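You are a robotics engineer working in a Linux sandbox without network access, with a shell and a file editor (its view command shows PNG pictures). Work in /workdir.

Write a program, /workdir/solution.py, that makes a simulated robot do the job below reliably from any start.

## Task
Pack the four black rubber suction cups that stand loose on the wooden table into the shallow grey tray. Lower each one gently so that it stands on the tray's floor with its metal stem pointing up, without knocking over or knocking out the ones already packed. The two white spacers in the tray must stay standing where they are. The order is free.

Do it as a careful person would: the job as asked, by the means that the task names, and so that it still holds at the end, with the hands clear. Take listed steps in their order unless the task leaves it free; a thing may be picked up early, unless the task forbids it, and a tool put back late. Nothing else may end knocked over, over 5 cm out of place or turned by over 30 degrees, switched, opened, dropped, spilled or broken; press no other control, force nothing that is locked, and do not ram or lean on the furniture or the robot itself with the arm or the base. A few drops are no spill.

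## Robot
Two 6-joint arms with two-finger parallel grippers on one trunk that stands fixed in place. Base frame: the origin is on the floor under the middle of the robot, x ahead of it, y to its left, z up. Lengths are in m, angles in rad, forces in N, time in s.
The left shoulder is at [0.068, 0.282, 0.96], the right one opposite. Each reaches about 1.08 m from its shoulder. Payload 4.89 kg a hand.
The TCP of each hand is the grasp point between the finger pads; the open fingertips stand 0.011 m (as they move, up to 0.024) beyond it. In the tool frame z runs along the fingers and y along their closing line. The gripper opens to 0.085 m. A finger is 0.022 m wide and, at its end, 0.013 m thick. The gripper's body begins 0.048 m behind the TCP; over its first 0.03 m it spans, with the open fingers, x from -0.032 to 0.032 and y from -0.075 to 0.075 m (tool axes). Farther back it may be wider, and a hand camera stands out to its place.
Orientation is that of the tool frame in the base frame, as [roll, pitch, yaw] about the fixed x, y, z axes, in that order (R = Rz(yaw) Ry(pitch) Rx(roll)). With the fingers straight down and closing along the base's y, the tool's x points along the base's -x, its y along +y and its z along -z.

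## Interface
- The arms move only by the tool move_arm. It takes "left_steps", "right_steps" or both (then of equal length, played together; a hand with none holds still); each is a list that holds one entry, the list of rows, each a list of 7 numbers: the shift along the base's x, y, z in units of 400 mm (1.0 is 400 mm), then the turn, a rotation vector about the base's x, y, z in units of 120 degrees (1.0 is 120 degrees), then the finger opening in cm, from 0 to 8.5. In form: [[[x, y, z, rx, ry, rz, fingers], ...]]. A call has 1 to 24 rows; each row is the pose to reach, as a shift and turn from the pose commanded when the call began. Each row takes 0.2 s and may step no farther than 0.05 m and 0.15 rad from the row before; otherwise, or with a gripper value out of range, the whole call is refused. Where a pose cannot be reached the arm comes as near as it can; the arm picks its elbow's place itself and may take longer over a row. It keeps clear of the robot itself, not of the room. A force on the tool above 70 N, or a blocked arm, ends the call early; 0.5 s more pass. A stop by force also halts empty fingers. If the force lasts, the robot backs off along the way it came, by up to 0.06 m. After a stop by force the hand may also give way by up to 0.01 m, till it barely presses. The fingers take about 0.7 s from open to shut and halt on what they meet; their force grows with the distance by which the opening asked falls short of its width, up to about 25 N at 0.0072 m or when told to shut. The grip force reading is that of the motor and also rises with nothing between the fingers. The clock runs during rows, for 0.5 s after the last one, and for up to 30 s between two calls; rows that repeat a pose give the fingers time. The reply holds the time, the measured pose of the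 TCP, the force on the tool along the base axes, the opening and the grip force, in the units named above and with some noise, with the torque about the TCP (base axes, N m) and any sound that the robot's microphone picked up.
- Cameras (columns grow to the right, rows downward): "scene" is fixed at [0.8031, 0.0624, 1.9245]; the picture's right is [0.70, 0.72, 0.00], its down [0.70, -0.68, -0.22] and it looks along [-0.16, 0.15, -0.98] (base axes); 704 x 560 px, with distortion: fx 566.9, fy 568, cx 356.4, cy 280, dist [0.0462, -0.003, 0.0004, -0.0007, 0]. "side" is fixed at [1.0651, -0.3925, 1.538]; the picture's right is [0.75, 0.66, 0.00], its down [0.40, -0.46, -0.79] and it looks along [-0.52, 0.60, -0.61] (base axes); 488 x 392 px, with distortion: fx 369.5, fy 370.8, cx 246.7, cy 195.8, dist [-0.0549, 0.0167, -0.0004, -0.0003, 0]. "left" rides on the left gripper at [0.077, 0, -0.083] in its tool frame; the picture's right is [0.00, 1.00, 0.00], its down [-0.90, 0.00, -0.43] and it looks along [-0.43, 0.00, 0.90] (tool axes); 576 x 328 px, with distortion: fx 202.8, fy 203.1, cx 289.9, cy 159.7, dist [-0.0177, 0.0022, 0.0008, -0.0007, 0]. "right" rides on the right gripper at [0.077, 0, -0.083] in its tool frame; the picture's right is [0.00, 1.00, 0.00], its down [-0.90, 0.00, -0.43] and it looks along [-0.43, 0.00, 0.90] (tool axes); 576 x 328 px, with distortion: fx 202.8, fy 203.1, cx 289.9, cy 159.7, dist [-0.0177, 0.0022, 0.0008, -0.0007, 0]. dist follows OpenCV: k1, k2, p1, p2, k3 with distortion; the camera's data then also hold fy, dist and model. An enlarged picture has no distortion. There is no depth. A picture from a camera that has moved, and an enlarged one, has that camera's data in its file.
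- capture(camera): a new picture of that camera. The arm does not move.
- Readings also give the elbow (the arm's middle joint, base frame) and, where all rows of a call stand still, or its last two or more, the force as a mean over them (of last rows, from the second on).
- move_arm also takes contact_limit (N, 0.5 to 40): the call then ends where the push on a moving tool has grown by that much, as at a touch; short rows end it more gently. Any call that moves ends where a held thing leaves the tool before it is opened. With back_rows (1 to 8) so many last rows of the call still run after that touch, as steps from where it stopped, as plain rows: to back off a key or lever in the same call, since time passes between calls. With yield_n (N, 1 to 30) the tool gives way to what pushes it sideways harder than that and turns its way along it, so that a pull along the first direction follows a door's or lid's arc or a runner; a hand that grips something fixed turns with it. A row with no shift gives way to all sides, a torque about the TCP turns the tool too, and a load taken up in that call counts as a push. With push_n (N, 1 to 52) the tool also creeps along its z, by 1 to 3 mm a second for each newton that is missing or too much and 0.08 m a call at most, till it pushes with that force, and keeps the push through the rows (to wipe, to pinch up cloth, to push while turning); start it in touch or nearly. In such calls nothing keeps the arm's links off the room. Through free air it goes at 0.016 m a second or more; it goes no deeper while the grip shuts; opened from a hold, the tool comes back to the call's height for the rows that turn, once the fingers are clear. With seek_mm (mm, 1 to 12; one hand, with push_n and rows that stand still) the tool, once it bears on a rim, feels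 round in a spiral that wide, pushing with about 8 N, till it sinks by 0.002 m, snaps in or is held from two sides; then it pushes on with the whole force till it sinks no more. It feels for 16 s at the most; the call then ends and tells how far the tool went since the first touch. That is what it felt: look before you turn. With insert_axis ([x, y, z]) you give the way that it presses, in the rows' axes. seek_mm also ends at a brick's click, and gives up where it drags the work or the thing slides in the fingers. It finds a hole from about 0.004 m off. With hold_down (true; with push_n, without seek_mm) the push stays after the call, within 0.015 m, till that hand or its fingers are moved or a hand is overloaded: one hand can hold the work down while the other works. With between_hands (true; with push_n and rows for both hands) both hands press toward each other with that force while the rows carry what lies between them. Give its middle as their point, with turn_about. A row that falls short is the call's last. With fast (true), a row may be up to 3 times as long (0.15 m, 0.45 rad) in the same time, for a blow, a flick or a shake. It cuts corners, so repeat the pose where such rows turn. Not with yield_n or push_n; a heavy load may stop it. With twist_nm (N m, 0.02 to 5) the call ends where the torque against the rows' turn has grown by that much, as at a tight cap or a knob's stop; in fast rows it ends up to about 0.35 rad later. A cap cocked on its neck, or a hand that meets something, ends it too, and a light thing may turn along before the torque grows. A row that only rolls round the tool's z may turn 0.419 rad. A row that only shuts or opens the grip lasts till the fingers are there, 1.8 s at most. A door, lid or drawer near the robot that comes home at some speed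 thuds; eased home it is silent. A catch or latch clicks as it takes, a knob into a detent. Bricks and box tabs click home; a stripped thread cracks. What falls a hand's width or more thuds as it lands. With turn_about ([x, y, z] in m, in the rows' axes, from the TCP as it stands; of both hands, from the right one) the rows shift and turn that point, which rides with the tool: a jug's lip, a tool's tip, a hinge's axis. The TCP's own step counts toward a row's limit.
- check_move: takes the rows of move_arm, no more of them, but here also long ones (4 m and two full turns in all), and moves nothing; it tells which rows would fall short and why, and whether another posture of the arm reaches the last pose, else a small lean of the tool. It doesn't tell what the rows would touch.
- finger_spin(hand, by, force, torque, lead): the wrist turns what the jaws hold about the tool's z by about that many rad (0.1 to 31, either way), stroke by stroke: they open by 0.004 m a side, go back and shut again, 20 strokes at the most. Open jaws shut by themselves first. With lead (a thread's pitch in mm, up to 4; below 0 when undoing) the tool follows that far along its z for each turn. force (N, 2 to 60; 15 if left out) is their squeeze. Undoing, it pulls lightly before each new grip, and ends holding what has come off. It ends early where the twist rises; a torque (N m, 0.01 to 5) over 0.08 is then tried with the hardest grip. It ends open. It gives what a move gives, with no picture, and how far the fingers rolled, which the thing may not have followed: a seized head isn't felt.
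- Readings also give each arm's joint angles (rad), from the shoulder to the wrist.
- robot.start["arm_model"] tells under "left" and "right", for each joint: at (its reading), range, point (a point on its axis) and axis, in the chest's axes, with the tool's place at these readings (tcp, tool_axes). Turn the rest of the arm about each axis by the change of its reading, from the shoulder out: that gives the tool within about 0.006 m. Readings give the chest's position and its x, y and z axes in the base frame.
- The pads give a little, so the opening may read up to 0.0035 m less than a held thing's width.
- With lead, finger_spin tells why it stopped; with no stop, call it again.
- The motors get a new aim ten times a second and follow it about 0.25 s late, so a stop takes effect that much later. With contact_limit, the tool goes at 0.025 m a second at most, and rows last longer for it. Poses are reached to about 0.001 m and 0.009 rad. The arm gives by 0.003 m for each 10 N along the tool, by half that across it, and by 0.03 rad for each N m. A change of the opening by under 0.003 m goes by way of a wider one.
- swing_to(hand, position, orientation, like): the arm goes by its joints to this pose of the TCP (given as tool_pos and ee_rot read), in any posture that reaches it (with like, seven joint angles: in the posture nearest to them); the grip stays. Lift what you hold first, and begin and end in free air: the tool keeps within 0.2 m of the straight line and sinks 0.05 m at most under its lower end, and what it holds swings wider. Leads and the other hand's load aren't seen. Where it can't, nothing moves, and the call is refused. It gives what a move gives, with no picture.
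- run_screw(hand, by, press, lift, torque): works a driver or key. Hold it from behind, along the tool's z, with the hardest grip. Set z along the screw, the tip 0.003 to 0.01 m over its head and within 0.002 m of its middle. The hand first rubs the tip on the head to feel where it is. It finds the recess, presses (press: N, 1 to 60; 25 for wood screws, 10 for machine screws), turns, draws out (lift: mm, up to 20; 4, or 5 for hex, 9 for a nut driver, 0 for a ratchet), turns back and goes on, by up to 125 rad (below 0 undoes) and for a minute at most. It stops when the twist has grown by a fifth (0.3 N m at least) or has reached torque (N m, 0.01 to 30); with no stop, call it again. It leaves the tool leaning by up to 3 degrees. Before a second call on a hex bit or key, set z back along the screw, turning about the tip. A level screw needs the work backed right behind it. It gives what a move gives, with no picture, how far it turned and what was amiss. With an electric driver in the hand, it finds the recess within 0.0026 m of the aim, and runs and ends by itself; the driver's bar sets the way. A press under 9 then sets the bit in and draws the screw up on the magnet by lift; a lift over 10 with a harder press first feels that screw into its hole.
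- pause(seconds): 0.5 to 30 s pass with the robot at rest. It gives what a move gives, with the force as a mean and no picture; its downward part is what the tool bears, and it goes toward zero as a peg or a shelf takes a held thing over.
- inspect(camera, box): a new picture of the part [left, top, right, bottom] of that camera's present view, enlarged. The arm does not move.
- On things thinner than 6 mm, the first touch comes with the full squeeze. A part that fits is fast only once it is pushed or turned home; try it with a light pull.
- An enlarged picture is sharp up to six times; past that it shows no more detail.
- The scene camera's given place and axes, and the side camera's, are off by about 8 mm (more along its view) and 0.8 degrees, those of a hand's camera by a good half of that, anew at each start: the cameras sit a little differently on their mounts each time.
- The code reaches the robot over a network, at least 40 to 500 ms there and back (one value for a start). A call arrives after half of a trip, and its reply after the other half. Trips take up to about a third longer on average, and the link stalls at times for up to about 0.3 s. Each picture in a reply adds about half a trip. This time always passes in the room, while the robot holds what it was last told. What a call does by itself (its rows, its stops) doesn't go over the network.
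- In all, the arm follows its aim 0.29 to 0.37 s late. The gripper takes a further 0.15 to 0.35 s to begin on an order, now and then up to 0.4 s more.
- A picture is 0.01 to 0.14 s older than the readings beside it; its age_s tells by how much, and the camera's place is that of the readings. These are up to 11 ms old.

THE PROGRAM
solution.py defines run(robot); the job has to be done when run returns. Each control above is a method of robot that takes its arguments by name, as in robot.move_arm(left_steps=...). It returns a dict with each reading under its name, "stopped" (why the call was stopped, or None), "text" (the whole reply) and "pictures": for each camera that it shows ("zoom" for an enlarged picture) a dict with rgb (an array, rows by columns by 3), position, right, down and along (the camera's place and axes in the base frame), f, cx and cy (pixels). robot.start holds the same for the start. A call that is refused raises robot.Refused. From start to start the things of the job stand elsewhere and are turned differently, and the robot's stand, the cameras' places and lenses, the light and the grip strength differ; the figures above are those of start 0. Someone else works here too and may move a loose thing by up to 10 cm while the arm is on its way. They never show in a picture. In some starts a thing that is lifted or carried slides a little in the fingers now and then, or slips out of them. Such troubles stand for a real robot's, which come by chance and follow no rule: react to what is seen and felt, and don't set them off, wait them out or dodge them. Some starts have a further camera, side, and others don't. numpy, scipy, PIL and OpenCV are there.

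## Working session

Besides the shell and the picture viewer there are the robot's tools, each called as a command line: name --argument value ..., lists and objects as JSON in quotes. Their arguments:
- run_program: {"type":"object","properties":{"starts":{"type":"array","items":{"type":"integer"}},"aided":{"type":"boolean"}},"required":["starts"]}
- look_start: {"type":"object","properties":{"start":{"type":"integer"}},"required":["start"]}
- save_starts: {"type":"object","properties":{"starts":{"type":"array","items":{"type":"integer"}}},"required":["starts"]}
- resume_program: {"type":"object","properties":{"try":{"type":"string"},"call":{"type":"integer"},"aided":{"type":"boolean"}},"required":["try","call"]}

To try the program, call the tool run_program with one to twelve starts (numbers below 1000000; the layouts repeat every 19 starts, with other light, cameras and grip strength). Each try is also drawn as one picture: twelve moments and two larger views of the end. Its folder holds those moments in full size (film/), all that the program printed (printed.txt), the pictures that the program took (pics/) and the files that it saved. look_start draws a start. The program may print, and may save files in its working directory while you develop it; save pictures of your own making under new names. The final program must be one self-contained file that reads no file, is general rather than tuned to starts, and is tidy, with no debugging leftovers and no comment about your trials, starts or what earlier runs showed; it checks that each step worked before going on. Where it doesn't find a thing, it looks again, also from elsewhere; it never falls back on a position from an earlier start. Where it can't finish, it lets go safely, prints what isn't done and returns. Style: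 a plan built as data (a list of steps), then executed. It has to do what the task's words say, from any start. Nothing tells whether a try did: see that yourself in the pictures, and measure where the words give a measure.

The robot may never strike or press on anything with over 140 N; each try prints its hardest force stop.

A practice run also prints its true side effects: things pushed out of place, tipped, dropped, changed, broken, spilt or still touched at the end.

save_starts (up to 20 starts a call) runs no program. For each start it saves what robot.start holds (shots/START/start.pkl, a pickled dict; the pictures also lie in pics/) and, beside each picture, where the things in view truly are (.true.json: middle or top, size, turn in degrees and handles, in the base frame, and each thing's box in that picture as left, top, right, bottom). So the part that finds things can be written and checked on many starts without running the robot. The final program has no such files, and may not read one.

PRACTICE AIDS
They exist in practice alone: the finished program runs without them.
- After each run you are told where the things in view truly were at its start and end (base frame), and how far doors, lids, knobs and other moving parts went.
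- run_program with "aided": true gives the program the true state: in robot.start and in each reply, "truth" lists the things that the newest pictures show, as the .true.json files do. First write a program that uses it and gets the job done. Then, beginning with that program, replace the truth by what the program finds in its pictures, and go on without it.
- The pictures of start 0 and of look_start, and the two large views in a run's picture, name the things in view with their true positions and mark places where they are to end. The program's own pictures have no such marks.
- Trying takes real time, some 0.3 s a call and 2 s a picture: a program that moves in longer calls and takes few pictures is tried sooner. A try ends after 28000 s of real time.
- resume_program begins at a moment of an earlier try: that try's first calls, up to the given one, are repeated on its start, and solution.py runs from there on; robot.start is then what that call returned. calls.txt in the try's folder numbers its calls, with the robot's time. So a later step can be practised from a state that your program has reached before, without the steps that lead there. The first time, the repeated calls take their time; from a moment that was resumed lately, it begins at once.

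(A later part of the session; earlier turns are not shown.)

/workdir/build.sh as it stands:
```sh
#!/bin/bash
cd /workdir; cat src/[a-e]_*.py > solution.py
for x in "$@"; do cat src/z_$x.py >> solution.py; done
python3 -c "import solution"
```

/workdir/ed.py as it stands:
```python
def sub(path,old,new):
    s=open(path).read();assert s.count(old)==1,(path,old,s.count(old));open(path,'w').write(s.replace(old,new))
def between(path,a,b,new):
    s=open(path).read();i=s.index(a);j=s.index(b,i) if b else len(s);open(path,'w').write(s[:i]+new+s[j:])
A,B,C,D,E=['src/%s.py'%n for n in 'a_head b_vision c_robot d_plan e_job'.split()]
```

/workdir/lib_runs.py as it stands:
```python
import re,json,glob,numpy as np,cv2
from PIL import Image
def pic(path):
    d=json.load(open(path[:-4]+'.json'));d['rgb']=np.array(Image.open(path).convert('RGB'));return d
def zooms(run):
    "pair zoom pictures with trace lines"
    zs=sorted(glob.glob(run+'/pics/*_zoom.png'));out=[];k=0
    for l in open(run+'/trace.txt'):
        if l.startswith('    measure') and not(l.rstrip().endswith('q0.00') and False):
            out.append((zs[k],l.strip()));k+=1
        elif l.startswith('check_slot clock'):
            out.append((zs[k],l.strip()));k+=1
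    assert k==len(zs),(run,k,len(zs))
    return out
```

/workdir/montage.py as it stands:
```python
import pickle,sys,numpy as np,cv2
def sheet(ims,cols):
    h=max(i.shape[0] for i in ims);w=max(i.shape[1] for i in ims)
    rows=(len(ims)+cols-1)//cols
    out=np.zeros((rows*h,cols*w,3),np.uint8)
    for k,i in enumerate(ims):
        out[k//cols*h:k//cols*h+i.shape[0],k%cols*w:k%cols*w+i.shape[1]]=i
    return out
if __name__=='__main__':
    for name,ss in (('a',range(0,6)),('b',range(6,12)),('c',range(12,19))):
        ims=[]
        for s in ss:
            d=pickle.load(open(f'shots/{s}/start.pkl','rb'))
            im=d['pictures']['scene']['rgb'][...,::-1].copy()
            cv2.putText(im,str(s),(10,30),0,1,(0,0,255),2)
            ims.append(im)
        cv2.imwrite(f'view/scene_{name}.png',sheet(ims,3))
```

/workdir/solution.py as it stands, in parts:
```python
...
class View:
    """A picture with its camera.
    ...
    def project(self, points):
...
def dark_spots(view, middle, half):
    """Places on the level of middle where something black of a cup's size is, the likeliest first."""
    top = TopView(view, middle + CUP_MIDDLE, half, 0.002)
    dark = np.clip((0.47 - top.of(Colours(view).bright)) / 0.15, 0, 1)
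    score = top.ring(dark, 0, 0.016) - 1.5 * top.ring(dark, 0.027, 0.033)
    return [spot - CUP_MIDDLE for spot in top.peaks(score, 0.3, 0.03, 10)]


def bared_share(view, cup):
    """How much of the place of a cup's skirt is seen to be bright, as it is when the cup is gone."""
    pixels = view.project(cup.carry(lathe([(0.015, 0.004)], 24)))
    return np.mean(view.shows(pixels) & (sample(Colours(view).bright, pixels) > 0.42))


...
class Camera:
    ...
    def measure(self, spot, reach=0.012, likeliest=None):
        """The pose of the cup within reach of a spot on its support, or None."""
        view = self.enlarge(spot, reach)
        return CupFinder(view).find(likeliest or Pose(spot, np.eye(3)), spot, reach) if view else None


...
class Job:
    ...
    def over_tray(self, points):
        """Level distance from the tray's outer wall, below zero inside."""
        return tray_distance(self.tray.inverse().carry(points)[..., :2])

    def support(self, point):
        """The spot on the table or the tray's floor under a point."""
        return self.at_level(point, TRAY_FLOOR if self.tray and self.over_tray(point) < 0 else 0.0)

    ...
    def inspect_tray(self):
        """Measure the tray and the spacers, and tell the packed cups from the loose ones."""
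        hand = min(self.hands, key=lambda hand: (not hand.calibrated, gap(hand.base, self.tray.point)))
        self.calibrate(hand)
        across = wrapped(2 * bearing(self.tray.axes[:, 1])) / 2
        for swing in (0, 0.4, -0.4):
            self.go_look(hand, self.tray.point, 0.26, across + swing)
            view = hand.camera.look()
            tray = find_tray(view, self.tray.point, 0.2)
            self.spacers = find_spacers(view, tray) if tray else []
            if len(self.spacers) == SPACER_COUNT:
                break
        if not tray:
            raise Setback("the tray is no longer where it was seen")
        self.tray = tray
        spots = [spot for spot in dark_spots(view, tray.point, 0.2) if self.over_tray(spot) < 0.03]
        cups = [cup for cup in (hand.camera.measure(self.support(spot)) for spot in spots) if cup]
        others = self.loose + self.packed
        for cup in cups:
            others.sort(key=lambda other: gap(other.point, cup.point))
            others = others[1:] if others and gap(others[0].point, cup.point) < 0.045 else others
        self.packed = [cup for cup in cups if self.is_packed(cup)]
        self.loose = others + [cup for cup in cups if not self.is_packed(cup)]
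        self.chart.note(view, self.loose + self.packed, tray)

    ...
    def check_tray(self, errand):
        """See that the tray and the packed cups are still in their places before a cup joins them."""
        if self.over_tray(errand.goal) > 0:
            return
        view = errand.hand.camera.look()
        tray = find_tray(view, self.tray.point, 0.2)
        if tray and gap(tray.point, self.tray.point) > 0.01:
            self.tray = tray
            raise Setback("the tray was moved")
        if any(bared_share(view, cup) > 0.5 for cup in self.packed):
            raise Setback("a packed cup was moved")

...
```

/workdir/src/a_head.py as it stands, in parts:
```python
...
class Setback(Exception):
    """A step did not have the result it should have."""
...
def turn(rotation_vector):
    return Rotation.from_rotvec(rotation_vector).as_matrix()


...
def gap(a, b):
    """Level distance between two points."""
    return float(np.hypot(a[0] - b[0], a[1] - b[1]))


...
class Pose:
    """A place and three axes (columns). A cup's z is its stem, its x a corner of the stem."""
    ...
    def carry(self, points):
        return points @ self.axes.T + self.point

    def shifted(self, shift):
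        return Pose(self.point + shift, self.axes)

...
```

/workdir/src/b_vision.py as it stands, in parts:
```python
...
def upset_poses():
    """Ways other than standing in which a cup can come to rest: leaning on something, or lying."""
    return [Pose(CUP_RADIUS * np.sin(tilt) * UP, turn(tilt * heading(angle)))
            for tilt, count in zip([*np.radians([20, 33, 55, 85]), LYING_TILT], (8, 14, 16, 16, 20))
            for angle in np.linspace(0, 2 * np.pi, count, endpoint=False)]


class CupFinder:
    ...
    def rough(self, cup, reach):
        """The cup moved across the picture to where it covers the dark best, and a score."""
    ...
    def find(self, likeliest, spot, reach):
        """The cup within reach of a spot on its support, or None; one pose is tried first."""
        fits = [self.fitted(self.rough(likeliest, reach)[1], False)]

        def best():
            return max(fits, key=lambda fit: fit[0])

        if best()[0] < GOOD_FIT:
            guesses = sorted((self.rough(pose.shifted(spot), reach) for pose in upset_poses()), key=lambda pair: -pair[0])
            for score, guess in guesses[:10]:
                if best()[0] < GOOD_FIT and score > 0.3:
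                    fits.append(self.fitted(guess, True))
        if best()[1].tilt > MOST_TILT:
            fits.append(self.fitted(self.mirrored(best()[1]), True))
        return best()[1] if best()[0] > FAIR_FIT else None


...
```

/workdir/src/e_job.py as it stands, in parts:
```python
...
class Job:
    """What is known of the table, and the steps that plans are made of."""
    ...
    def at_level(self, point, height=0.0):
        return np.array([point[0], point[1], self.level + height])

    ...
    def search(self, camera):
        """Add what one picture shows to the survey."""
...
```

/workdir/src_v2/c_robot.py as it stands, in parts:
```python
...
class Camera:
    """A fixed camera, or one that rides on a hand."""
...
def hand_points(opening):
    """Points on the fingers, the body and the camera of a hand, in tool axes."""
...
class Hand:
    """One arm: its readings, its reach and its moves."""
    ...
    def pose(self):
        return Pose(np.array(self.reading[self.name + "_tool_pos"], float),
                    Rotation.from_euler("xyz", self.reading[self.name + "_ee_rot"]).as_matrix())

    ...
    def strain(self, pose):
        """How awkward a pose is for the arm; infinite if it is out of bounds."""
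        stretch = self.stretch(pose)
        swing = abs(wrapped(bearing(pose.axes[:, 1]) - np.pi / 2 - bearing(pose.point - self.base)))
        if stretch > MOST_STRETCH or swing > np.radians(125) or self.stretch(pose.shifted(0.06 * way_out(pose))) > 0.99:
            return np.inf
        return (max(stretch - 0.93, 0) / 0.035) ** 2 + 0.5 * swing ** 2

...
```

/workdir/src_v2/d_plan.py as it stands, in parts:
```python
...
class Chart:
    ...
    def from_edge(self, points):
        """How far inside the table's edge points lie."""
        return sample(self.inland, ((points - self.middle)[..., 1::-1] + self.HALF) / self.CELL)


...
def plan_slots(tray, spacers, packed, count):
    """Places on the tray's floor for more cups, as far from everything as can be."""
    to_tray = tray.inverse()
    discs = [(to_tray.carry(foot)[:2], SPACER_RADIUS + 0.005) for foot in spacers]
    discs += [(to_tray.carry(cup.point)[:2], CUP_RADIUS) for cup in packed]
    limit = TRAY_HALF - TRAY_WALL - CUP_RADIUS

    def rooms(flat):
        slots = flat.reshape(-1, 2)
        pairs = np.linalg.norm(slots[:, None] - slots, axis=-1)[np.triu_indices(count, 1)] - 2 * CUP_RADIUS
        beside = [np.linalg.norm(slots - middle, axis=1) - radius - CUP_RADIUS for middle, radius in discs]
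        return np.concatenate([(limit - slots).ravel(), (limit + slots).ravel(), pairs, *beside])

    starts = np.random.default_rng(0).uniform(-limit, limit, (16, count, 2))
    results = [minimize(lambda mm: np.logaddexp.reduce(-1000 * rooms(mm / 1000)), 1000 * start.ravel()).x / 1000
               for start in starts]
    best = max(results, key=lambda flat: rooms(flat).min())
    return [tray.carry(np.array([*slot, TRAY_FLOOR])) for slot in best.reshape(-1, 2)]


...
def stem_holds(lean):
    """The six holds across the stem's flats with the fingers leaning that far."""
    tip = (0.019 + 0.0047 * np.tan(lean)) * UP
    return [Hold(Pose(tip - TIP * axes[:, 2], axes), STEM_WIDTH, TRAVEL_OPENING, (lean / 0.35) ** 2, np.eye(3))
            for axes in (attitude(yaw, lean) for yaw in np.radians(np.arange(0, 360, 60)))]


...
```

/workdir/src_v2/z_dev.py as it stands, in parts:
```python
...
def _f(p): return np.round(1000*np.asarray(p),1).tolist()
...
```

View /workdir/view/m.png

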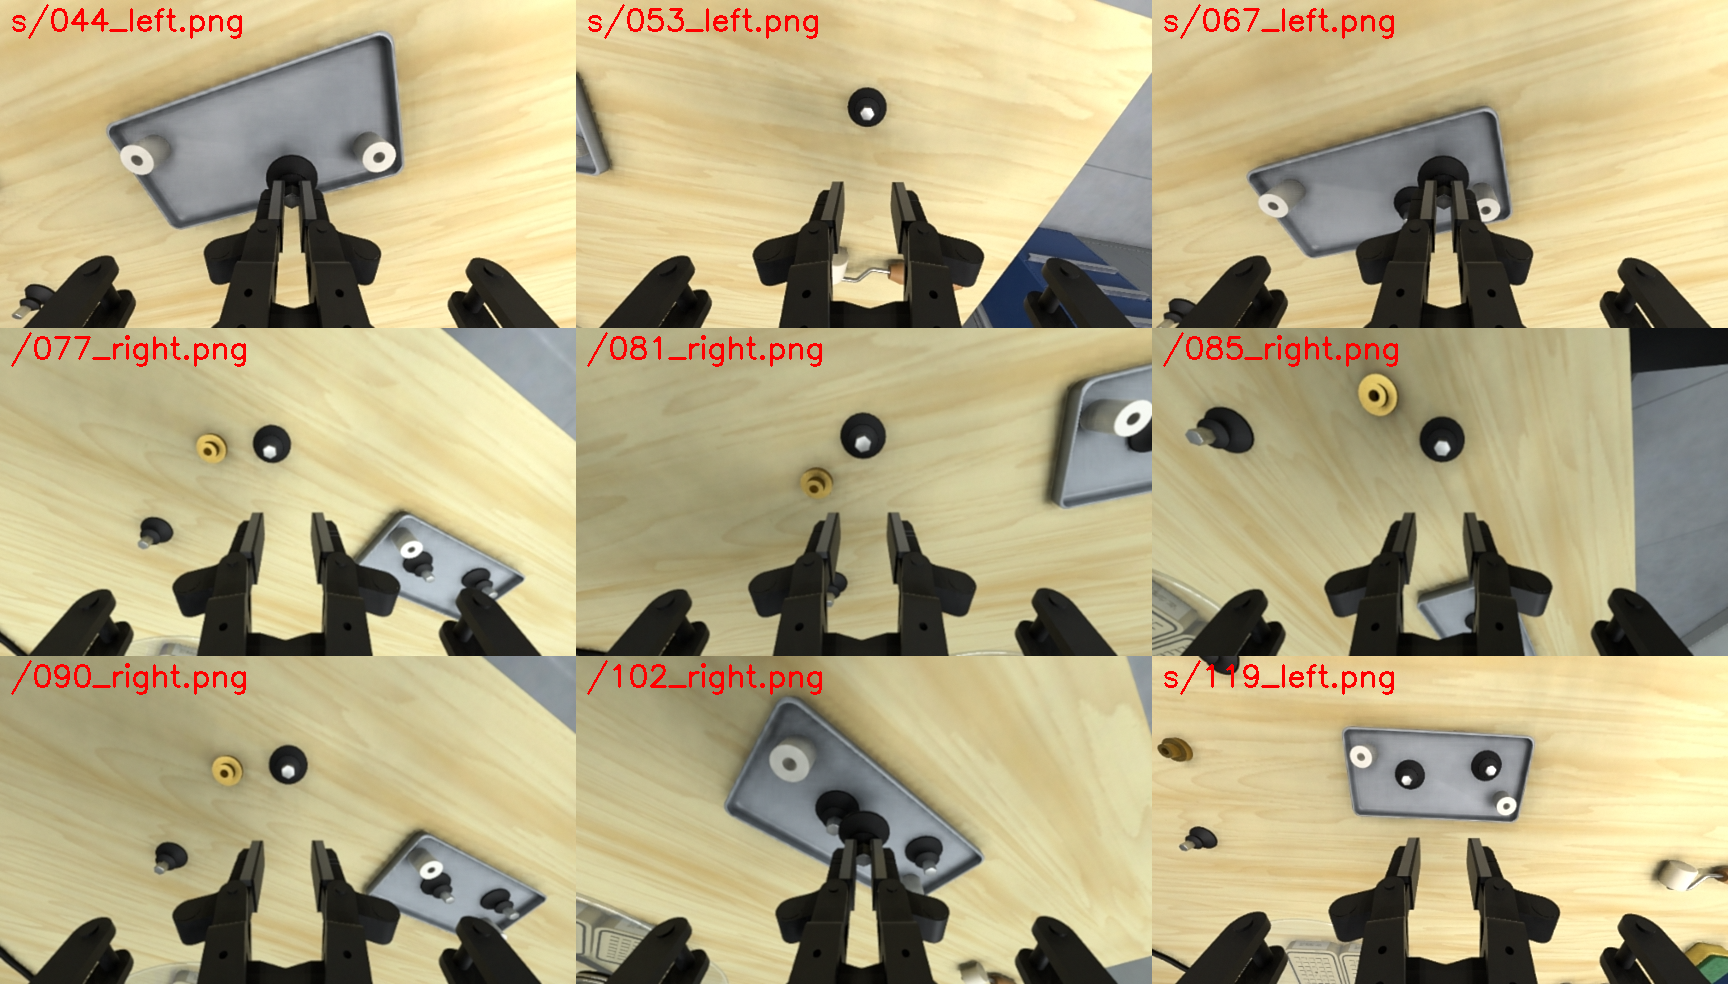

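```bash
cd /workdir && cat > t_far.py <<'EOF'
import pickle,numpy as np,solution as S,json,glob
class R: pass
r=R();r.start=pickle.load(open('shots/0/start.pkl','rb'))
h=S.Hand(r,'left');print(h.base,h.arm_length)
for lean in np.radians([0,10,20,30,40,50,60]):
    out=[]
    for yaw in np.radians([0,15,30]):
        best=0
        for d in np.arange(0.7,1.15,0.005):
            cup=S.Pose(np.array([h.base[0]+d,h.base[1],0.92]),S.turn(yaw*S.UP))
            ok=[hold for hold in S.stem_holds(lean) if h.strain(cup@hold.tool)<np.inf]
            if ok: best=d;low=(cup@ok[0].tool).carry(S.hand_points(0.03))[:,2].min()-0.92
        out.append((round(best,3),round(low,4)))
    print(round(np.degrees(lean)),out)
far=[]
for s in range(19):
    t=json.load(open(glob.glob(f'shots/{s}/pics/*scene*.true.json')[0]))
    t=t.get('things',t) if isinstance(t,dict) else t
    for x in t:
        if 'cup' in x['name']:
            c=np.array(x['centre']);far.append((round(min(S.gap(c,h.base),S.gap(c,h.base*[1,-1,1])),3),s,c[:2].tolist()))
print(sorted(far)[-10:])
EOF
python3 t_far.py; grep -h -A12 "^reach_for_cup:" runs/0{05,06,12,14}_start*/trace.txt | grep -c survey
```

```text
[0.06   0.4201 0.96  ] 0.8169325165765418
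0 [(np.float64(0.855), np.float64(0.0206)), (np.float64(0.855), np.float64(0.0206)), (np.float64(0.855), np.float64(0.0206))]
10 [(np.float64(0.915), np.float64(0.0195)), (np.float64(0.915), np.float64(0.0195)), (np.float64(0.905), np.float64(0.0195))]
20 [(np.float64(0.965), np.float64(0.0185)), (np.float64(0.96), np.float64(0.0185)), (np.float64(0.95), np.float64(0.0185))]
30 [(np.float64(1.005), np.float64(0.0176)), (np.float64(1.0), np.float64(0.0176)), (np.float64(0.99), np.float64(0.0176))]
40 [(np.float64(1.045), np.float64(0.0171)), (np.float64(1.035), np.float64(0.0171)), (np.float64(1.02), np.float64(0.0171))]
50 [(np.float64(1.07), np.float64(0.0034)), (np.float64(1.06), np.float64(0.0034)), (np.float64(1.045), np.float64(0.0034))]
60 [(np.float64(1.085), np.float64(-0.0164)), (np.float64(1.075), np.float64(-0.0164)), (np.float64(1.06), np.float64(-0.0164))]
[(0.849, 1, [0.874, 0.178]), (0.849, 11, [0.855, 0.123]), (0.857, 5, [0.821, 0.026]), (0.862, 3, [0.871, 0.127]), (0.866, 9, [0.849, -0.063]), (0.868, 17, [0.909, 0.24]), (0.87, 3, [0.844, -0.043]), (0.892, 9, [0.85, 0.006]), (0.897, 10, [0.871, -0.038]), (0.934, 14, [0.9, -0.012])]
12
```

```bash
cd /workdir && grep -ho "lean [0-9]* goal" runs/*/trace.txt | sort | uniq -c; grep -l "lean [34]0 goal" runs/*/trace.txt; python3 - <<'EOF'
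import re,glob,numpy as np
# how far did the other worker move cups
for f in sorted(glob.glob('runs/0*/trace.txt')):
    L=open(f).read().split('\n')
    for i,l in enumerate(L):
        if l.startswith('reach_for_cup: the cup is not seen'):
            m=[x for x in L[:i] if 'measure' in x][-1]
            old=np.array(eval(re.search(r'(\[.*?\])',m).group(1)))[:2]
            s0=[x for x in L[:i] if x.startswith('inspect_tray clock')][-1]
            s1=next(x for x in L[i:] if x.startswith('inspect_tray clock'))
            a,b=[np.array(eval(re.search(r'loose (\[.*\]) packed',s).group(1))) for s in (s0,s1)]
            new=max(b,key=lambda p:np.linalg.norm(a-p,axis=1).min())
            print(f,old,new,round(np.linalg.norm(new-old)))
EOF
python3 -c "
import pickle
d=pickle.load(open('/workdir/shots/14/start.pkl','rb'));print(d['chest position'],d['arm_model']['left']['point'][:2])"
```

```text
    264 lean 0 goal
     60 lean 10 goal
     34 lean 20 goal
     15 lean 30 goal
      3 lean 40 goal
      2 lean 76 goal
      1 lean 97 goal
runs/007_start2/trace.txt
runs/007_start9/trace.txt
runs/011_start10/trace.txt
runs/011_start2/trace.txt
runs/011_start9/trace.txt
runs/013_start12/trace.txt
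runs/013_start2/trace.txt
runs/013_start9/trace.txt
runs/014_start37/trace.txt
runs/009_start4/trace.txt [741.2 341.4] [811.8 312.3] 76
runs/012_start23/trace.txt [823.9 373.8] [815.8 307.1] 67
runs/012_start25/trace.txt [642.8  27.6] [679.3 -69.4] 104
runs/012_start29/trace.txt [892.9 408.3] [903.3 478.6] 71
runs/013_start10/trace.txt [812.2 217.3] [855.1 148. ] 82
runs/014_start34/trace.txt [ 539.8 -259.9] [ 613.8 -331.9] 103
runs/014_start39/trace.txt [ 836.9 -427.3] [ 848.8 -337.2] 91
runs/014_start40/trace.txt [ 624.7 -139.9] [ 656.7 -195.7] 64
runs/014_start41/trace.txt [860.2 268.1] [871.  346.9] 80
[-0.0001, 0.0001, 0.96] [[0.06, 0.42, 0.0], [0.0446, 0.2829, 0.0]]
```

```bash
cd /workdir && cat > src/z_far.py <<'EOF'

# ---- cups put far out (practice only)
ROUNDS=30
_rng=np.random.default_rng()
_far=[0,False]
_find=Job.find_cup
def _fc(self,e):
    _far[1]=False
    if _far[0]<3:
        tops=self.tops(but=e.cup)
        for _ in range(20000):
            p=self.at_level([_rng.uniform(0.85,1.1),_rng.uniform(-0.3,0.3)])
            d=min(gap(p,h.base) for h in self.hands)
            if 0.97<d<1.03 and gap(p,e.hand.base)<1.03 and np.linalg.norm(tops[:,:2]-p[:2],axis=1).min()>0.05 and self.chart.from_edge(p[None])[0]>0.05:
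                e.goal=p;_far[0]+=1;_far[1]=True;print('DROP far',_f(p),round(d,3));break
    _find(self,e)
_fc.__name__='find_cup';Job.find_cup=_fc
_conf=Job.confirm_cup
def _cc(self,e):
    _conf(self,e)
    if _far[1] and _far[0]==3: _far[1]=False;raise Setback('forced')
_cc.__name__='confirm_cup';Job.confirm_cup=_cc
EOF
./build.sh dev far
```

```text
(no output)
```

run_program --starts '[14,9,3,7]' --aided true

```text
start 14: the program ran to its end; ended at 392 s after 179 calls; force stops 0; side effects: none; picture: runs/015_start14/film.png
truly, at the start (base frame, m): spare suction cup middle [0.762, 0.377, 0.934], turned -140.0 degrees; seal tray top [0.77, 0.0, 0.924], turned -90.0 degrees; spare suction cup middle [0.772, 0.191, 0.934], turned -109.0 degrees; spare suction cup middle [0.669, -0.308, 0.934], turned -45.0 degrees; spare suction cup middle [0.9, -0.012, 0.934], turned 61.0 degrees; white nylon spacer middle [0.795, 0.085, 0.936], turned -90.0 degrees; white nylon spacer middle [0.745, -0.085, 0.936], turned -90.0 degrees; grey seal tray middle [0.77, 0.0, 0.927], turned -90.0 degrees; brass thumb nut middle [0.75, -0.32, 0.928], turned -90.0 degrees
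truly, at the end (base frame, m): spare suction cup middle [0.753, 0.054, 0.938], turned -163.0 degrees; seal tray top [0.77, 0.0, 0.924], turned -90.0 degrees; spare suction cup middle [0.791, 0.015, 0.938], turned -120.0 degrees; spare suction cup middle [0.792, -0.062, 0.938], turned -3.0 degrees; spare suction cup middle [0.754, -0.025, 0.938], turned 59.0 degrees; white nylon spacer middle [0.795, 0.085, 0.936], turned -90.0 degrees; white nylon spacer middle [0.745, -0.085, 0.936], turned -90.0 degrees
truly, parts that move: roller wheel turns from 0 (shut) to 360 (open) degrees: 0 at the start, 0 to 0 on the way, 0 at the end
DROP far [979.5, 15.0, 920.2] 1.005
DROP far [979.2, -76.2, 920.2] 0.981
DROP far [1050.5, 247.2, 920.2] 1.006
confirm_cup: forced
All four cups stand in the tray.

start 9: the program ran to its end; ended at 476 s after 233 calls; force stops 0; side effects: none; picture: runs/015_start9/film.png
truly, at the start (base frame, m): spare suction cup middle [0.765, 0.397, 0.934], turned 70.0 degrees; seal tray top [0.75, 0.088, 0.924], turned -90.0 degrees; spare suction cup middle [0.592, 0.301, 0.934], turned 138.0 degrees; spare suction cup middle [0.849, -0.063, 0.934], turned 70.0 degrees; spare suction cup middle [0.85, 0.006, 0.934], turned 113.0 degrees; white nylon spacer middle [0.775, 0.173, 0.936], turned -90.0 degrees; white nylon spacer middle [0.725, 0.003, 0.936], turned -90.0 degrees; brass thumb nut middle [0.73, -0.232, 0.928], turned -90.0 degrees; grey seal tray middle [0.75, 0.088, 0.927], turned -90.0 degrees
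truly, at the end (base frame, m): spare suction cup middle [0.77, 0.103, 0.938], turned 66.0 degrees; seal tray top [0.75, 0.088, 0.924], turned -90.0 degrees; spare suction cup middle [0.734, 0.142, 0.938], turned 142.0 degrees; spare suction cup middle [0.771, 0.024, 0.938], turned 74.0 degrees; spare suction cup middle [0.734, 0.063, 0.938], turned 123.0 degrees; white nylon spacer middle [0.776, 0.173, 0.936], turned -90.0 degrees; white nylon spacer middle [0.725, 0.003, 0.936], turned -90.0 degrees
truly, parts that move: roller wheel turns from 0 (shut) to 360 (open) degrees: 0 at the start, 0 to 0 on the way, 0 at the end
reach_for_cup: the cup is not seen where it was
DROP far [968.0, 70.6, 920.1] 0.973
DROP far [961.3, 6.9, 920.1] 0.992
DROP far [1034.1, 125.9, 920.1] 1.018
confirm_cup: forced
check_tray: a packed cup was moved
All four cups stand in the tray.

start 3: the program ran to its end; ended at 448 s after 226 calls; force stops 0; side effects: none; picture: runs/015_start3/film.png
truly, at the start (base frame, m): spare suction cup middle [0.86, 0.269, 0.934], turned 115.0 degrees; seal tray top [0.75, 0.174, 0.924], turned -90.0 degrees; spare suction cup middle [0.671, 0.4, 0.934], turned -166.0 degrees; spare suction cup middle [0.844, -0.043, 0.934], turned -116.0 degrees; spare suction cup middle [0.871, 0.127, 0.934], turned -108.0 degrees; white nylon spacer middle [0.775, 0.259, 0.936], turned -90.0 degrees; white nylon spacer middle [0.725, 0.089, 0.936], turned -90.0 degrees; brass thumb nut middle [0.73, -0.146, 0.928], turned -90.0 degrees; grey seal tray middle [0.75, 0.174, 0.927], turned -90.0 degrees; roller wheel middle [0.88, 0.55, 0.936], turned to 0.0 degrees (shut 0.0, open 360.0)
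truly, at the end (base frame, m): spare suction cup middle [0.733, 0.23, 0.938], turned 74.0 degrees; seal tray top [0.75, 0.174, 0.924], turned -90.0 degrees; spare suction cup middle [0.733, 0.153, 0.938], turned -172.0 degrees; spare suction cup middle [0.769, 0.114, 0.938], turned -113.0 degrees; spare suction cup middle [0.769, 0.191, 0.938], turned -106.0 degrees; white nylon spacer middle [0.775, 0.259, 0.936], turned -90.0 degrees; white nylon spacer middle [0.725, 0.089, 0.936], turned -90.0 degrees
truly, parts that move: roller wheel turns from 0 (shut) to 360 (open) degrees: 0 at the start, 0 to 0 on the way, 0 at the end
DROP far [1029.1, 187.0, 920.2] 0.997
carry_cup: stopped in row 10 (left hand): the held thing left the tool; the commanded pose is now the measured one
DROP far [1024.7, 291.2, 920.2] 0.973
carry_cup: stopped in row 10 (left hand): the held thing left the tool; the commanded pose is now the measured one
DROP far [1060.7, 289.1, 920.2] 1.009
carry_cup: stopped in row 12 (left hand): the held thing left the tool; the commanded pose is now the measured one
find_cup: a cup is no longer where it was seen
All four cups stand in the tray.

start 7: the program ran to its end; ended at 536 s after 245 calls; force stops 0; side effects: none; picture: runs/015_start7/film.png
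truly, at the start (base frame, m): spare suction cup middle [0.869, 0.433, 0.934], turned 25.0 degrees; seal tray top [0.75, 0.124, 0.924], turned -90.0 degrees; spare suction cup middle [0.701, 0.517, 0.934], turned -21.0 degrees; spare suction cup middle [0.79, -0.048, 0.934], turned 80.0 degrees; spare suction cup middle [0.664, -0.279, 0.934], turned 175.0 degrees; white nylon spacer middle [0.775, 0.209, 0.936], turned -90.0 degrees; white nylon spacer middle [0.725, 0.039, 0.936], turned -90.0 degrees; brass thumb nut middle [0.73, -0.196, 0.928], turned -90.0 degrees; grey seal tray middle [0.75, 0.124, 0.927], turned -90.0 degrees
truly, at the end (base frame, m): spare suction cup middle [0.768, 0.141, 0.938], turned -171.0 degrees; seal tray top [0.75, 0.124, 0.924], turned -90.0 degrees; spare suction cup middle [0.732, 0.182, 0.938], turned -49.0 degrees; spare suction cup middle [0.731, 0.103, 0.938], turned 65.0 degrees; spare suction cup middle [0.769, 0.065, 0.938], turned -162.0 degrees; white nylon spacer middle [0.775, 0.209, 0.936], turned -90.0 degrees; white nylon spacer middle [0.725, 0.039, 0.936], turned -90.0 degrees
truly, parts that move: roller wheel turns from 0 (shut) to 360 (open) degrees: 0 at the start, 0 to 0 on the way, 0 at the end
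DROP far [965.7, 58.9, 920.0] 0.975
DROP far [1020.6, 116.0, 920.0] 1.008
lower_cup: the cup met something on its way down
carry_cup: stopped in row 19 (left hand): the held thing left the tool; the commanded pose is now the measured one
DROP far [1044.1, 124.6, 920.0] 1.027
reach_for_cup: the cup is not seen where it was
carry_cup: stopped in row 11 (left hand): the held thing left the tool; the commanded pose is now the measured one
carry_cup: stopped in row 15 (left hand): the held thing left the tool; the commanded pose is now the measured one
carry_cup: stopped in row 9 (left hand): the held thing left the tool; the commanded pose is now the measured one
All four cups stand in the tray.
```

```bash
cd /workdir && grep -B14 -A12 "^find_cup:" runs/015_start3/trace.txt | cut -c1-230; echo ------; grep -B8 -A14 "^lower_cup:" runs/015_start7/trace.txt | cut -c1-230; echo -----; grep -B3 -A8 "^check_tray:" runs/015_start9/trace.txt | cut -c1-200
```

```text
    measure right [767.8, 113.9, 924.2] -> [768.2, 114.1, 924.5] t0.6 y36 q1.00
confirm_cup clock 341.7 cpu 0.3 right [766.0, 112.0, 1018.1] w26.6 F[0.0, -1.0, 0.5]
    measure scene [753.8, 328.1, 920.2] -> [754.9, 331.1, 924.9] t1.1 y50 q1.00
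    measure scene [785.8, 92.1, 920.2] -> [785.6, 91.7, 930.7] t0.9 y36 q1.00
    measure scene [787.8, 168.1, 920.2] -> [787.6, 168.7, 929.9] t0.5 y38 q1.00
    measure scene [749.8, 130.1, 920.2] -> [751.2, 131.2, 928.7] t0.7 y38 q1.00
survey clock 347.2 cpu 4.5 level 0.9202 tray [768.3, 153.9, 920.2] 89.4 spacers [[774.6, 258.5], [723.6, 88.5]] loose [[755.7, 332.9], [787.9, 93.1], [789.7, 170.9], [752.7, 132.8]] packed 0
    measure left [767.6, 189.2, 924.2] -> [769.5, 191.4, 924.7] t0.6 y42 q1.00
    measure left [765.6, 113.2, 924.2] -> [768.5, 114.0, 924.9] t0.6 y36 q1.00
    measure left [731.6, 151.2, 924.2] -> [733.2, 153.1, 924.6] t0.5 y38 q1.00
inspect_tray clock 357.0 cpu 1.8 level 0.9202 tray [749.6, 173.2, 920.2] 89.9 spacers [[774.6, 258.2], [724.6, 88.2]] loose [[787.9, 93.1], [755.7, 332.9]] packed 3
packing_plan clock 357.0 cpu 2.5
    measure left [767.9, 253.1, 924.2] -> None q0.02
find_cup clock 376.1 cpu 2.3 left [789.5, 229.2, 1056.6] w29.9 F[0.8, 0.5, 0.8]
find_cup: a cup is no longer where it was seen
    measure scene [753.8, 328.1, 920.2] -> [754.9, 331.0, 925.1] t1.0 y48 q1.00
    measure scene [785.8, 92.1, 920.2] -> [785.7, 91.7, 930.6] t1.4 y38 q1.00
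    measure scene [787.8, 168.1, 920.2] -> [787.5, 168.6, 930.3] t0.7 y44 q1.00
    measure scene [749.8, 130.1, 920.2] -> [751.2, 131.2, 928.7] t1.4 y36 q1.00
survey clock 380.4 cpu 4.4 level 0.9202 tray [769.2, 154.0, 920.2] 89.4 spacers [[774.6, 258.2], [724.6, 88.2]] loose [[755.7, 332.9], [787.8, 93.1], [789.7, 170.9], [752.6, 132.7]] packed 0
    measure left [765.7, 191.1, 924.2] -> [769.6, 191.4, 924.7] t0.5 y42 q1.00
    measure left [731.7, 151.1, 924.2] -> [733.2, 153.1, 924.5] t0.5 y38 q1.00
    measure left [765.7, 113.1, 924.2] -> [768.5, 114.0, 924.9] t0.6 y36 q1.00
inspect_tray clock 390.0 cpu 1.8 level 0.9202 tray [749.7, 173.1, 920.2] 89.9 spacers [[774.7, 258.1], [723.7, 88.1]] loose [[755.7, 332.9]] packed 3
packing_plan clock 390.0 cpu 0.9
    measure left [733.7, 352.9, 920.2] -> [734.2, 354.7, 920.4] t0.4 y50 q1.00
find_cup clock 396.4 cpu 0.9 left [793.5, 327.9, 1033.1] w29.9 F[0.2, -0.2, 0.3] w10 slant 0 lean 0 goal [731.9, 229.5, 924.2] stretch 0.751 0.779
------
    measure left [789.0, -48.4, 920.0] -> [788.4, -49.0, 921.1] t0.4 y48 q1.00
    measure left [788.4, -49.0, 920.0] -> [788.9, -49.1, 920.9] t0.5 y50 q1.00
reach_for_cup clock 101.6 cpu 0.4 left [777.4, -46.8, 961.9] w30.4 F[0.4, 0.9, 0.7] err [0.5, 0.2, -0.8]
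take_cup clock 104.3 cpu 0.0 left [777.5, -47.6, 962.0] w10.3 F[-0.8, -0.8, 0.0]
    route [[789, -50, 955], [849, 22, 955], [888, 81, 955], [921, 121, 955], [960, 135, 955], [1021, 116, 955]] max z 0.955
carry_cup clock 112.0 cpu 0.3 left [1009.2, 119.1, 996.0] w10.3 F[-0.1, -0.4, 0.1]
check_tray clock 112.0 cpu 0.0 left [1009.2, 119.1, 996.0] w10.3 F[-0.1, -0.4, 0.1]
lower_cup clock 113.9 cpu 0.0 left [1009.1, 119.5, 992.0] w10.3 F[0.1, 0.2, 0.7] err [-0.6, 0.1, 30.0]
lower_cup: the cup met something on its way down
divert clock 113.9 cpu 0.0 left [1009.1, 119.5, 992.0] w10.3 F[0.1, 0.2, 0.7]
    route [[1020, 116, 955], [1002, 130, 955], [954, 166, 955], [886, 214, 955], [807, 265, 955], [729, 310, 955]] max z 0.955
carry_cup clock 120.8 cpu 0.3 left [730.6, 305.6, 996.3] w0.3 F[-0.6, 0.6, -0.9]
carry_cup: stopped in row 19 (left hand): the held thing left the tool; the commanded pose is now the measured one
    measure scene [660.0, -272.0, 920.0] -> [661.9, -268.8, 936.3] t0.4 y24 q1.00
    measure scene [710.0, 526.0, 920.0] -> [713.0, 525.7, 938.1] t0.8 y8 q1.00
    measure scene [970.0, 60.0, 920.0] -> [970.7, 62.1, 933.9] t0.6 y36 q1.00
    measure scene [760.0, 304.0, 920.0] -> [761.0, 304.4, 937.4] t0.7 y48 q1.00
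survey clock 128.8 cpu 4.2 level 0.9200 tray [748.0, 130.8, 920.0] 89.0 spacers [[775.4, 207.3], [723.4, 38.3]] loose [[656.7, -274.0], [707.9, 530.3], [969.4, 61.0], [756.7, 306.1]] packed 0
inspect_tray clock 139.8 cpu 0.9 level 0.9200 tray [749.2, 123.2, 920.0] 89.4 spacers [[775.2, 208.2], [723.2, 38.2]] loose [[656.7, -274.0], [707.9, 530.3], [969.4, 61.0], [756.7, 306.1]] packed 0
packing_plan clock 139.8 cpu 4.8
DROP far [1044.1, 124.6, 920.0] 1.027
    measure left [750.7, 296.1, 920.0] -> [752.4, 296.0, 920.2] t0.4 y48 q1.00
find_cup clock 148.7 cpu 0.6 left [792.9, 297.7, 1032.1] w30.0 F[0.4, 0.4, -0.3] w10 slant 0 lean 40 goal [1044.1, 124.6, 920.0] stretch 0.554 0.953
-----
    route [[1033, 124, 955], [882, 222, 955], [748, 239, 955], [659, 208, 955], [644, 164, 955], [733, 142, 955]] max z 0.955
carry_cup clock 378.1 cpu 0.5 left [718.7, 148.6, 996.8] w10.4 F[0.7, 0.9, -0.7]
check_tray clock 378.1 cpu 0.6 left [718.7, 148.6, 996.8] w10.4 F[0.7, 0.9, -0.7]
check_tray: a packed cup was moved
divert clock 378.1 cpu 0.0 left [718.7, 148.6, 996.8] w10.4 F[0.7, 0.9, -0.7]
    route [[733, 142, 955], [695, 156, 955], [664, 164, 955], [651, 179, 955], [665, 210, 955], [719, 269, 955]] max z 0.955
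carry_cup clock 385.4 cpu 0.4 left [704.1, 271.4, 997.4] w10.4 F[-0.6, 0.0, -0.3]
lower_cup clock 393.5 cpu 0.0 left [702.4, 272.1, 961.0] w10.4 F[0.3, 0.2, 0.3] err [-1.1, 0.0, -0.1]
release_cup clock 397.9 cpu 0.0 left [702.4, 272.0, 1010.6] w25.8 F[0.4, 0.0, 0.2]
    measure scene [771.9, 96.0, 920.1] -> [771.9, 95.6, 922.1] t0.9 y36 q1.00
    measure scene [735.9, 54.0, 920.1] -> [736.3, 55.5, 921.4] t0.9 y34 q1.00
    measure scene [771.9, 16.0, 920.1] -> [772.9, 16.9, 921.7] t1.0 y44 q1.00
```

```bash
cd /workdir && python3 t_gone.py runs/015_start9 ; grep -A12 "^check_tray:" runs/015_start9/trace.txt | tail -4 | cut -c1-220; python3 - <<'EOF'
import cv2,glob,json,numpy as np
from montage import sheet
import solution as S
from lib_runs import pic
ims=[]
for p in sorted(glob.glob('runs/015_start9/pics/*_left.png')):
    d=json.load(open(p[:-4]+'.json'))
    if abs(np.linalg.norm(np.array(d['position'])-[.7187,.1486,.9968])-np.hypot(.077,.083))<0.001:
        ims.append(cv2.resize(cv2.imread(p),None,fx=1.3,fy=1.3));break
p=sorted(glob.glob('runs/015_start7/pics/*_scene.png'))[2];v=S.View(pic(p));im=cv2.imread(p)
c=v.project(np.array([1.0206,.116,.92])).astype(int);cv2.circle(im,tuple(map(int,c)),11,(0,0,255),1)
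ims.append(cv2.resize(im[max(c[1]-70,0):c[1]+70,c[0]-100:c[0]+100],None,fx=3,fy=3))
cv2.imwrite('view/m.png',sheet(ims,2))
EOF
```

```text
runs/015_start9 [[], ['0.12/0.22'], ['0.04/0.23', '0.17/0.20', '0.21/0.26'], ['0.00/0.19', '0.17/0.28', '0.17/0.41', '0.58/0.44', '0.04/0.31', '1.00/1.04', '1.00/1.04'], ['0.08/0.18', '0.08/0.18', '0.00/0.20', '0.08/0.21', '0.71/1.02', '0.00/0.12', '0.00/0.12']]
    measure scene [721.9, 258.0, 920.1] -> [721.7, 260.7, 917.0] t0.7 y46 q1.00
survey clock 401.9 cpu 4.5 level 0.9201 tray [751.8, 81.2, 920.1] 89.9 spacers [[773.9, 172.6], [723.9, 2.6]] loose [[771.8, 95.5], [736.2, 55.4], [772.9, 16.7], [722.0, 260.3]] packed 0
    measure left [764.8, 23.5, 924.1] -> [769.0, 24.1, 925.2] t0.6 y44 q1.00
    measure left [764.8, 101.5, 924.1] -> [768.3, 102.6, 924.6] t0.3 y36 q1.00
```

View /workdir/view/m.png

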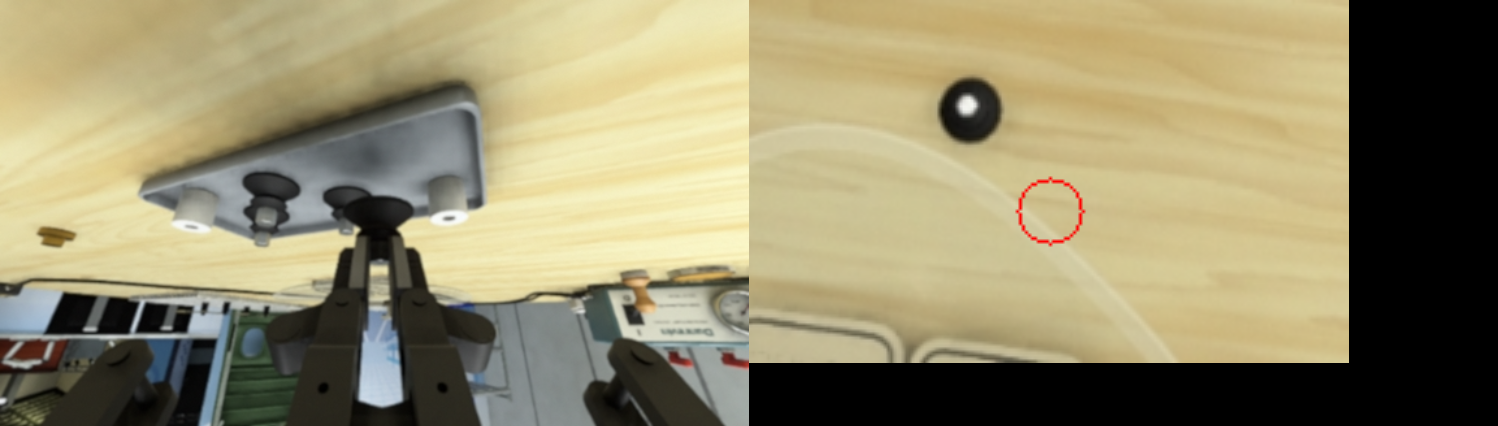

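```bash
cd /workdir && python3 - <<'EOF'
from ed import *
sub(E,"bared_share(view, cup) > 0.5","bared_share(view, cup) > 0.65")
between(E,"""        self.tray = tray
        spots = [spot""","        self.packed = [cup for cup in cups if","""        survey_error, self.tray = self.tray.point - tray.point, tray
        spots = [spot for spot in dark_spots(view, tray.point, 0.2) if self.over_tray(spot) < 0.03]
        cups = [cup for cup in (hand.camera.measure(self.support(spot)) for spot in spots) if cup]
        others = self.loose + self.packed
        for cup in cups:
            gaps = [min(gap(other.point, cup.point), gap(other.point - survey_error, cup.point)) for other in others]
            if min(gaps, default=np.inf) < 0.03:
                del others[int(np.argmin(gaps))]
""")
EOF
./build.sh; awk 'length>120{print FILENAME": "FNR": "length}' solution.py; python3 -m pyflakes solution.py 2>&1 | head; for w in $(grep -oE "^[A-Z_]+ =" solution.py | tr -d ' =') $(grep -oE "def [a-z_]+" solution.py | cut -c5-); do n=$(grep -cw $w solution.py); [ $n -lt 2 ] && echo unused $w; done; grep -niE "start[s ]|trial|run [0-9]|earlier|debug|truth" solution.py
```

```text
solution.py: 347: 122
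python3.13: No module named pyflakes
unused __matmul__
713:    starts = np.random.default_rng(0).uniform(-limit, limit, (16, count, 2))
715:               for start in starts]
```

```bash
cd /workdir && python3 - <<'EOF'
from ed import *
sub(B,"""            guesses = sorted((self.rough(pose.shifted(spot), reach) for pose in upset_poses()), key=lambda pair: -pair[0])
            for score, guess in guesses[:10]:""","""            guesses = [self.rough(pose.shifted(spot), reach) for pose in upset_poses()]
            for score, guess in sorted(guesses, key=lambda pair: -pair[0])[:10]:""")
sub(D,"    starts = np.random","    guesses = np.random")
sub(D,"1000 * start.ravel()).x / 1000\n               for start in starts]","1000 * guess.ravel()).x / 1000\n               for guess in guesses]")
EOF
cat > src/z_blind.py <<'EOF'

# ---- fixed cameras fail (practice only)
_init=Job.__init__
def _i(self,robot):
    _init(self,robot)
    left=robot.start['left_tool_pos'][1]*1e4
    if int(round(left))%2: self.fixed=[];print('DROP no fixed cameras')
    else: print('DROP fixed cameras miss the right side')
Job.__init__=_i
_m2=Camera.measure
def _mm(self,spot,*a):
    if not self.hand and spot[1]<-0.35: return None
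    return _m2(self,spot,*a)
Camera.measure=_mm
EOF
./build.sh dev blind; python3 -c "
import pickle
for s in (1,2,5,6,8,16,17,0,10): print(s,int(round(pickle.load(open(f'/workdir/shots/{s}/start.pkl','rb'))['left_tool_pos'][1]*1e4))%2)"
```

```text
1 0
2 0
5 1
6 1
8 0
16 0
17 1
0 0
10 0
```

run_program --starts '[1,2,8,16,17]' --aided true

```text
start 1: the program ran to its end; ended at 542 s after 270 calls; force stops 0; side effects: none; picture: runs/016_start1/film.png
truly, at the start (base frame, m): spare suction cup middle [0.704, 0.198, 0.934], turned 123.0 degrees; seal tray top [0.8, -0.135, 0.924], turned -90.0 degrees; spare suction cup middle [0.874, 0.178, 0.934], turned -139.0 degrees; spare suction cup middle [0.866, -0.503, 0.934], turned -175.0 degrees; spare suction cup middle [0.837, -0.427, 0.934], turned 145.0 degrees; white nylon spacer middle [0.825, -0.05, 0.936], turned -90.0 degrees; white nylon spacer middle [0.775, -0.22, 0.936], turned -90.0 degrees; brass thumb nut middle [0.78, -0.455, 0.928], turned -90.0 degrees; grey seal tray middle [0.8, -0.135, 0.927], turned -90.0 degrees
truly, at the end (base frame, m): spare suction cup middle [0.784, -0.084, 0.938], turned 117.0 degrees; seal tray top [0.8, -0.135, 0.924], turned -90.0 degrees; spare suction cup middle [0.821, -0.123, 0.938], turned 174.0 degrees; spare suction cup middle [0.821, -0.202, 0.938], turned -132.0 degrees; spare suction cup middle [0.784, -0.162, 0.938], turned -70.0 degrees; white nylon spacer middle [0.825, -0.05, 0.936], turned -90.0 degrees; white nylon spacer middle [0.775, -0.222, 0.936], turned -91.0 degrees
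truly, parts that move: roller wheel turns from 0 (shut) to 360 (open) degrees: 0 at the start, 0 to 0 on the way, 0 at the end
DROP fixed cameras miss the right side
carry_cup: stopped in row 21 (right hand): the held thing left the tool; the commanded pose is now the measured one
reach_for_cup: the cup is not seen where it was
reach_for_cup: the cup is not seen where it was
carry_cup: stopped in row 14 (right hand): the held thing left the tool; the commanded pose is now the measured one
All four cups stand in the tray.

start 2: the program ran to its end; ended at 278 s after 130 calls; force stops 0; side effects: none; picture: runs/016_start2/film.png
truly, at the start (base frame, m): spare suction cup middle [0.625, -0.14, 0.934], turned 38.0 degrees; seal tray top [0.8, -0.227, 0.924], turned -90.0 degrees; spare suction cup middle [0.65, 0.074, 0.934], turned -73.0 degrees; spare suction cup middle [0.679, -0.381, 0.934], turned 27.0 degrees; spare suction cup middle [0.775, -0.611, 0.934], turned -121.0 degrees; white nylon spacer middle [0.825, -0.142, 0.936], turned -90.0 degrees; white nylon spacer middle [0.775, -0.312, 0.936], turned -90.0 degrees; brass thumb nut middle [0.78, -0.547, 0.928], turned -90.0 degrees
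truly, at the end (base frame, m): spare suction cup middle [0.782, -0.251, 0.938], turned 43.0 degrees; seal tray top [0.8, -0.227, 0.924], turned -90.0 degrees; spare suction cup middle [0.785, -0.173, 0.938], turned -70.0 degrees; spare suction cup middle [0.82, -0.213, 0.938], turned 44.0 degrees; spare suction cup middle [0.82, -0.289, 0.938], turned -79.0 degrees; white nylon spacer middle [0.825, -0.142, 0.936], turned -90.0 degrees; white nylon spacer middle [0.775, -0.312, 0.936], turned -90.0 degrees
truly, parts that move: roller wheel turns from 0 (shut) to 360 (open) degrees: 0 at the start, 0 to 0 on the way, 0 at the end
DROP fixed cameras miss the right side
All four cups stand in the tray.

start 8: the program ran to its end; ended at 347 s after 169 calls; force stops 0; side effects: none; picture: runs/016_start8/film.png
truly, at the start (base frame, m): spare suction cup middle [0.84, 0.204, 0.934], turned -44.0 degrees; seal tray top [0.75, -0.15, 0.924], turned -90.0 degrees; spare suction cup middle [0.587, 0.083, 0.934], turned -57.0 degrees; spare suction cup middle [0.735, -0.581, 0.934], turned -118.0 degrees; spare suction cup middle [0.748, -0.387, 0.934], turned -47.0 degrees; white nylon spacer middle [0.775, -0.065, 0.936], turned -90.0 degrees; white nylon spacer middle [0.725, -0.235, 0.936], turned -90.0 degrees; brass thumb nut middle [0.73, -0.47, 0.928], turned -90.0 degrees
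truly, at the end (base frame, m): spare suction cup middle [0.732, -0.092, 0.938], turned -52.0 degrees; seal tray top [0.75, -0.15, 0.924], turned -90.0 degrees; spare suction cup middle [0.732, -0.17, 0.938], turned -129.0 degrees; spare suction cup middle [0.768, -0.208, 0.938], turned -73.0 degrees; spare suction cup middle [0.768, -0.13, 0.938], turned -7.0 degrees; white nylon spacer middle [0.775, -0.065, 0.936], turned -90.0 degrees; white nylon spacer middle [0.725, -0.235, 0.936], turned -90.0 degrees; brass thumb nut middle [0.73, -0.47, 0.928], turned -90.0 degrees
truly, parts that move: roller wheel turns from 0 (shut) to 360 (open) degrees: 0 at the start, 0 to 0 on the way, 0 at the end
DROP fixed cameras miss the right side
find_cup: a cup is no longer where it was seen
All four cups stand in the tray.

start 16: the program ran to its end; ended at 359 s after 187 calls; force stops 0; side effects: none; picture: runs/016_start16/film.png
truly, at the start (base frame, m): spare suction cup middle [0.779, 0.175, 0.934], turned -168.0 degrees; seal tray top [0.75, -0.243, 0.924], turned -90.0 degrees; spare suction cup middle [0.743, 0.112, 0.934], turned 104.0 degrees; spare suction cup middle [0.623, -0.6, 0.934], turned 20.0 degrees; spare suction cup middle [0.808, -0.511, 0.934], turned 136.0 degrees; white nylon spacer middle [0.775, -0.158, 0.936], turned -90.0 degrees; white nylon spacer middle [0.725, -0.328, 0.936], turned -90.0 degrees; grey seal tray middle [0.75, -0.243, 0.927], turned -90.0 degrees; brass thumb nut middle [0.73, -0.563, 0.928], turned -90.0 degrees
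truly, at the end (base frame, m): spare suction cup middle [0.731, -0.185, 0.938], turned 169.0 degrees; seal tray top [0.75, -0.243, 0.924], turned -90.0 degrees; spare suction cup middle [0.769, -0.224, 0.938], turned 106.0 degrees; spare suction cup middle [0.734, -0.262, 0.938], turned 43.0 degrees; spare suction cup middle [0.767, -0.301, 0.938], turned 160.0 degrees; white nylon spacer middle [0.775, -0.158, 0.936], turned -90.0 degrees; white nylon spacer middle [0.725, -0.328, 0.936], turned -90.0 degrees
truly, parts that move: roller wheel turns from 0 (shut) to 360 (open) degrees: 0 at the start, 0 to 0 on the way, 0 at the end; acrylic cleaner bottle trigger turns from 0 (shut) to 20 (open) degrees: -0 at the start, -0 to -0 on the way, -0 at the end
DROP fixed cameras miss the right side
All four cups stand in the tray.

start 17: the program ran to its end; ended at 742 s after 294 calls; force stops 0; side effects: none; picture: runs/016_start17/film.png
truly, at the start (base frame, m): spare suction cup middle [0.909, 0.24, 0.934], turned -89.0 degrees; seal tray top [0.8, -0.097, 0.924], turned -90.0 degrees; spare suction cup middle [0.842, 0.248, 0.934], turned 142.0 degrees; spare suction cup middle [0.719, -0.541, 0.934], turned 157.0 degrees; spare suction cup middle [0.816, -0.477, 0.934], turned 0.0 degrees; white nylon spacer middle [0.825, -0.012, 0.936], turned -90.0 degrees; white nylon spacer middle [0.775, -0.182, 0.936], turned -90.0 degrees; brass thumb nut middle [0.78, -0.417, 0.928], turned -90.0 degrees
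truly, at the end (base frame, m): spare suction cup middle [0.821, -0.08, 0.938], turned -124.0 degrees; seal tray top [0.8, -0.097, 0.924], turned -90.0 degrees; spare suction cup middle [0.784, -0.043, 0.938], turned 131.0 degrees; spare suction cup middle [0.821, -0.156, 0.938], turned -71.0 degrees; spare suction cup middle [0.785, -0.117, 0.938], turned 52.0 degrees; white nylon spacer middle [0.825, -0.012, 0.936], turned -90.0 degrees; white nylon spacer middle [0.775, -0.182, 0.936], turned -90.0 degrees
truly, parts that move: roller wheel turns from 0 (shut) to 360 (open) degrees: 0 at the start, 0 to 0 on the way, 0 at the end
DROP no fixed cameras
inspect_tray: the right hand fell short of its goal
reach_for_cup: the cup is not seen where it was
carry_cup: stopped in row 6 (right hand): the held thing left the tool; the commanded pose is now the measured one
carry_cup: stopped in row 13 (right hand): the held thing left the tool; the commanded pose is now the measured one
All four cups stand in the tray.
```

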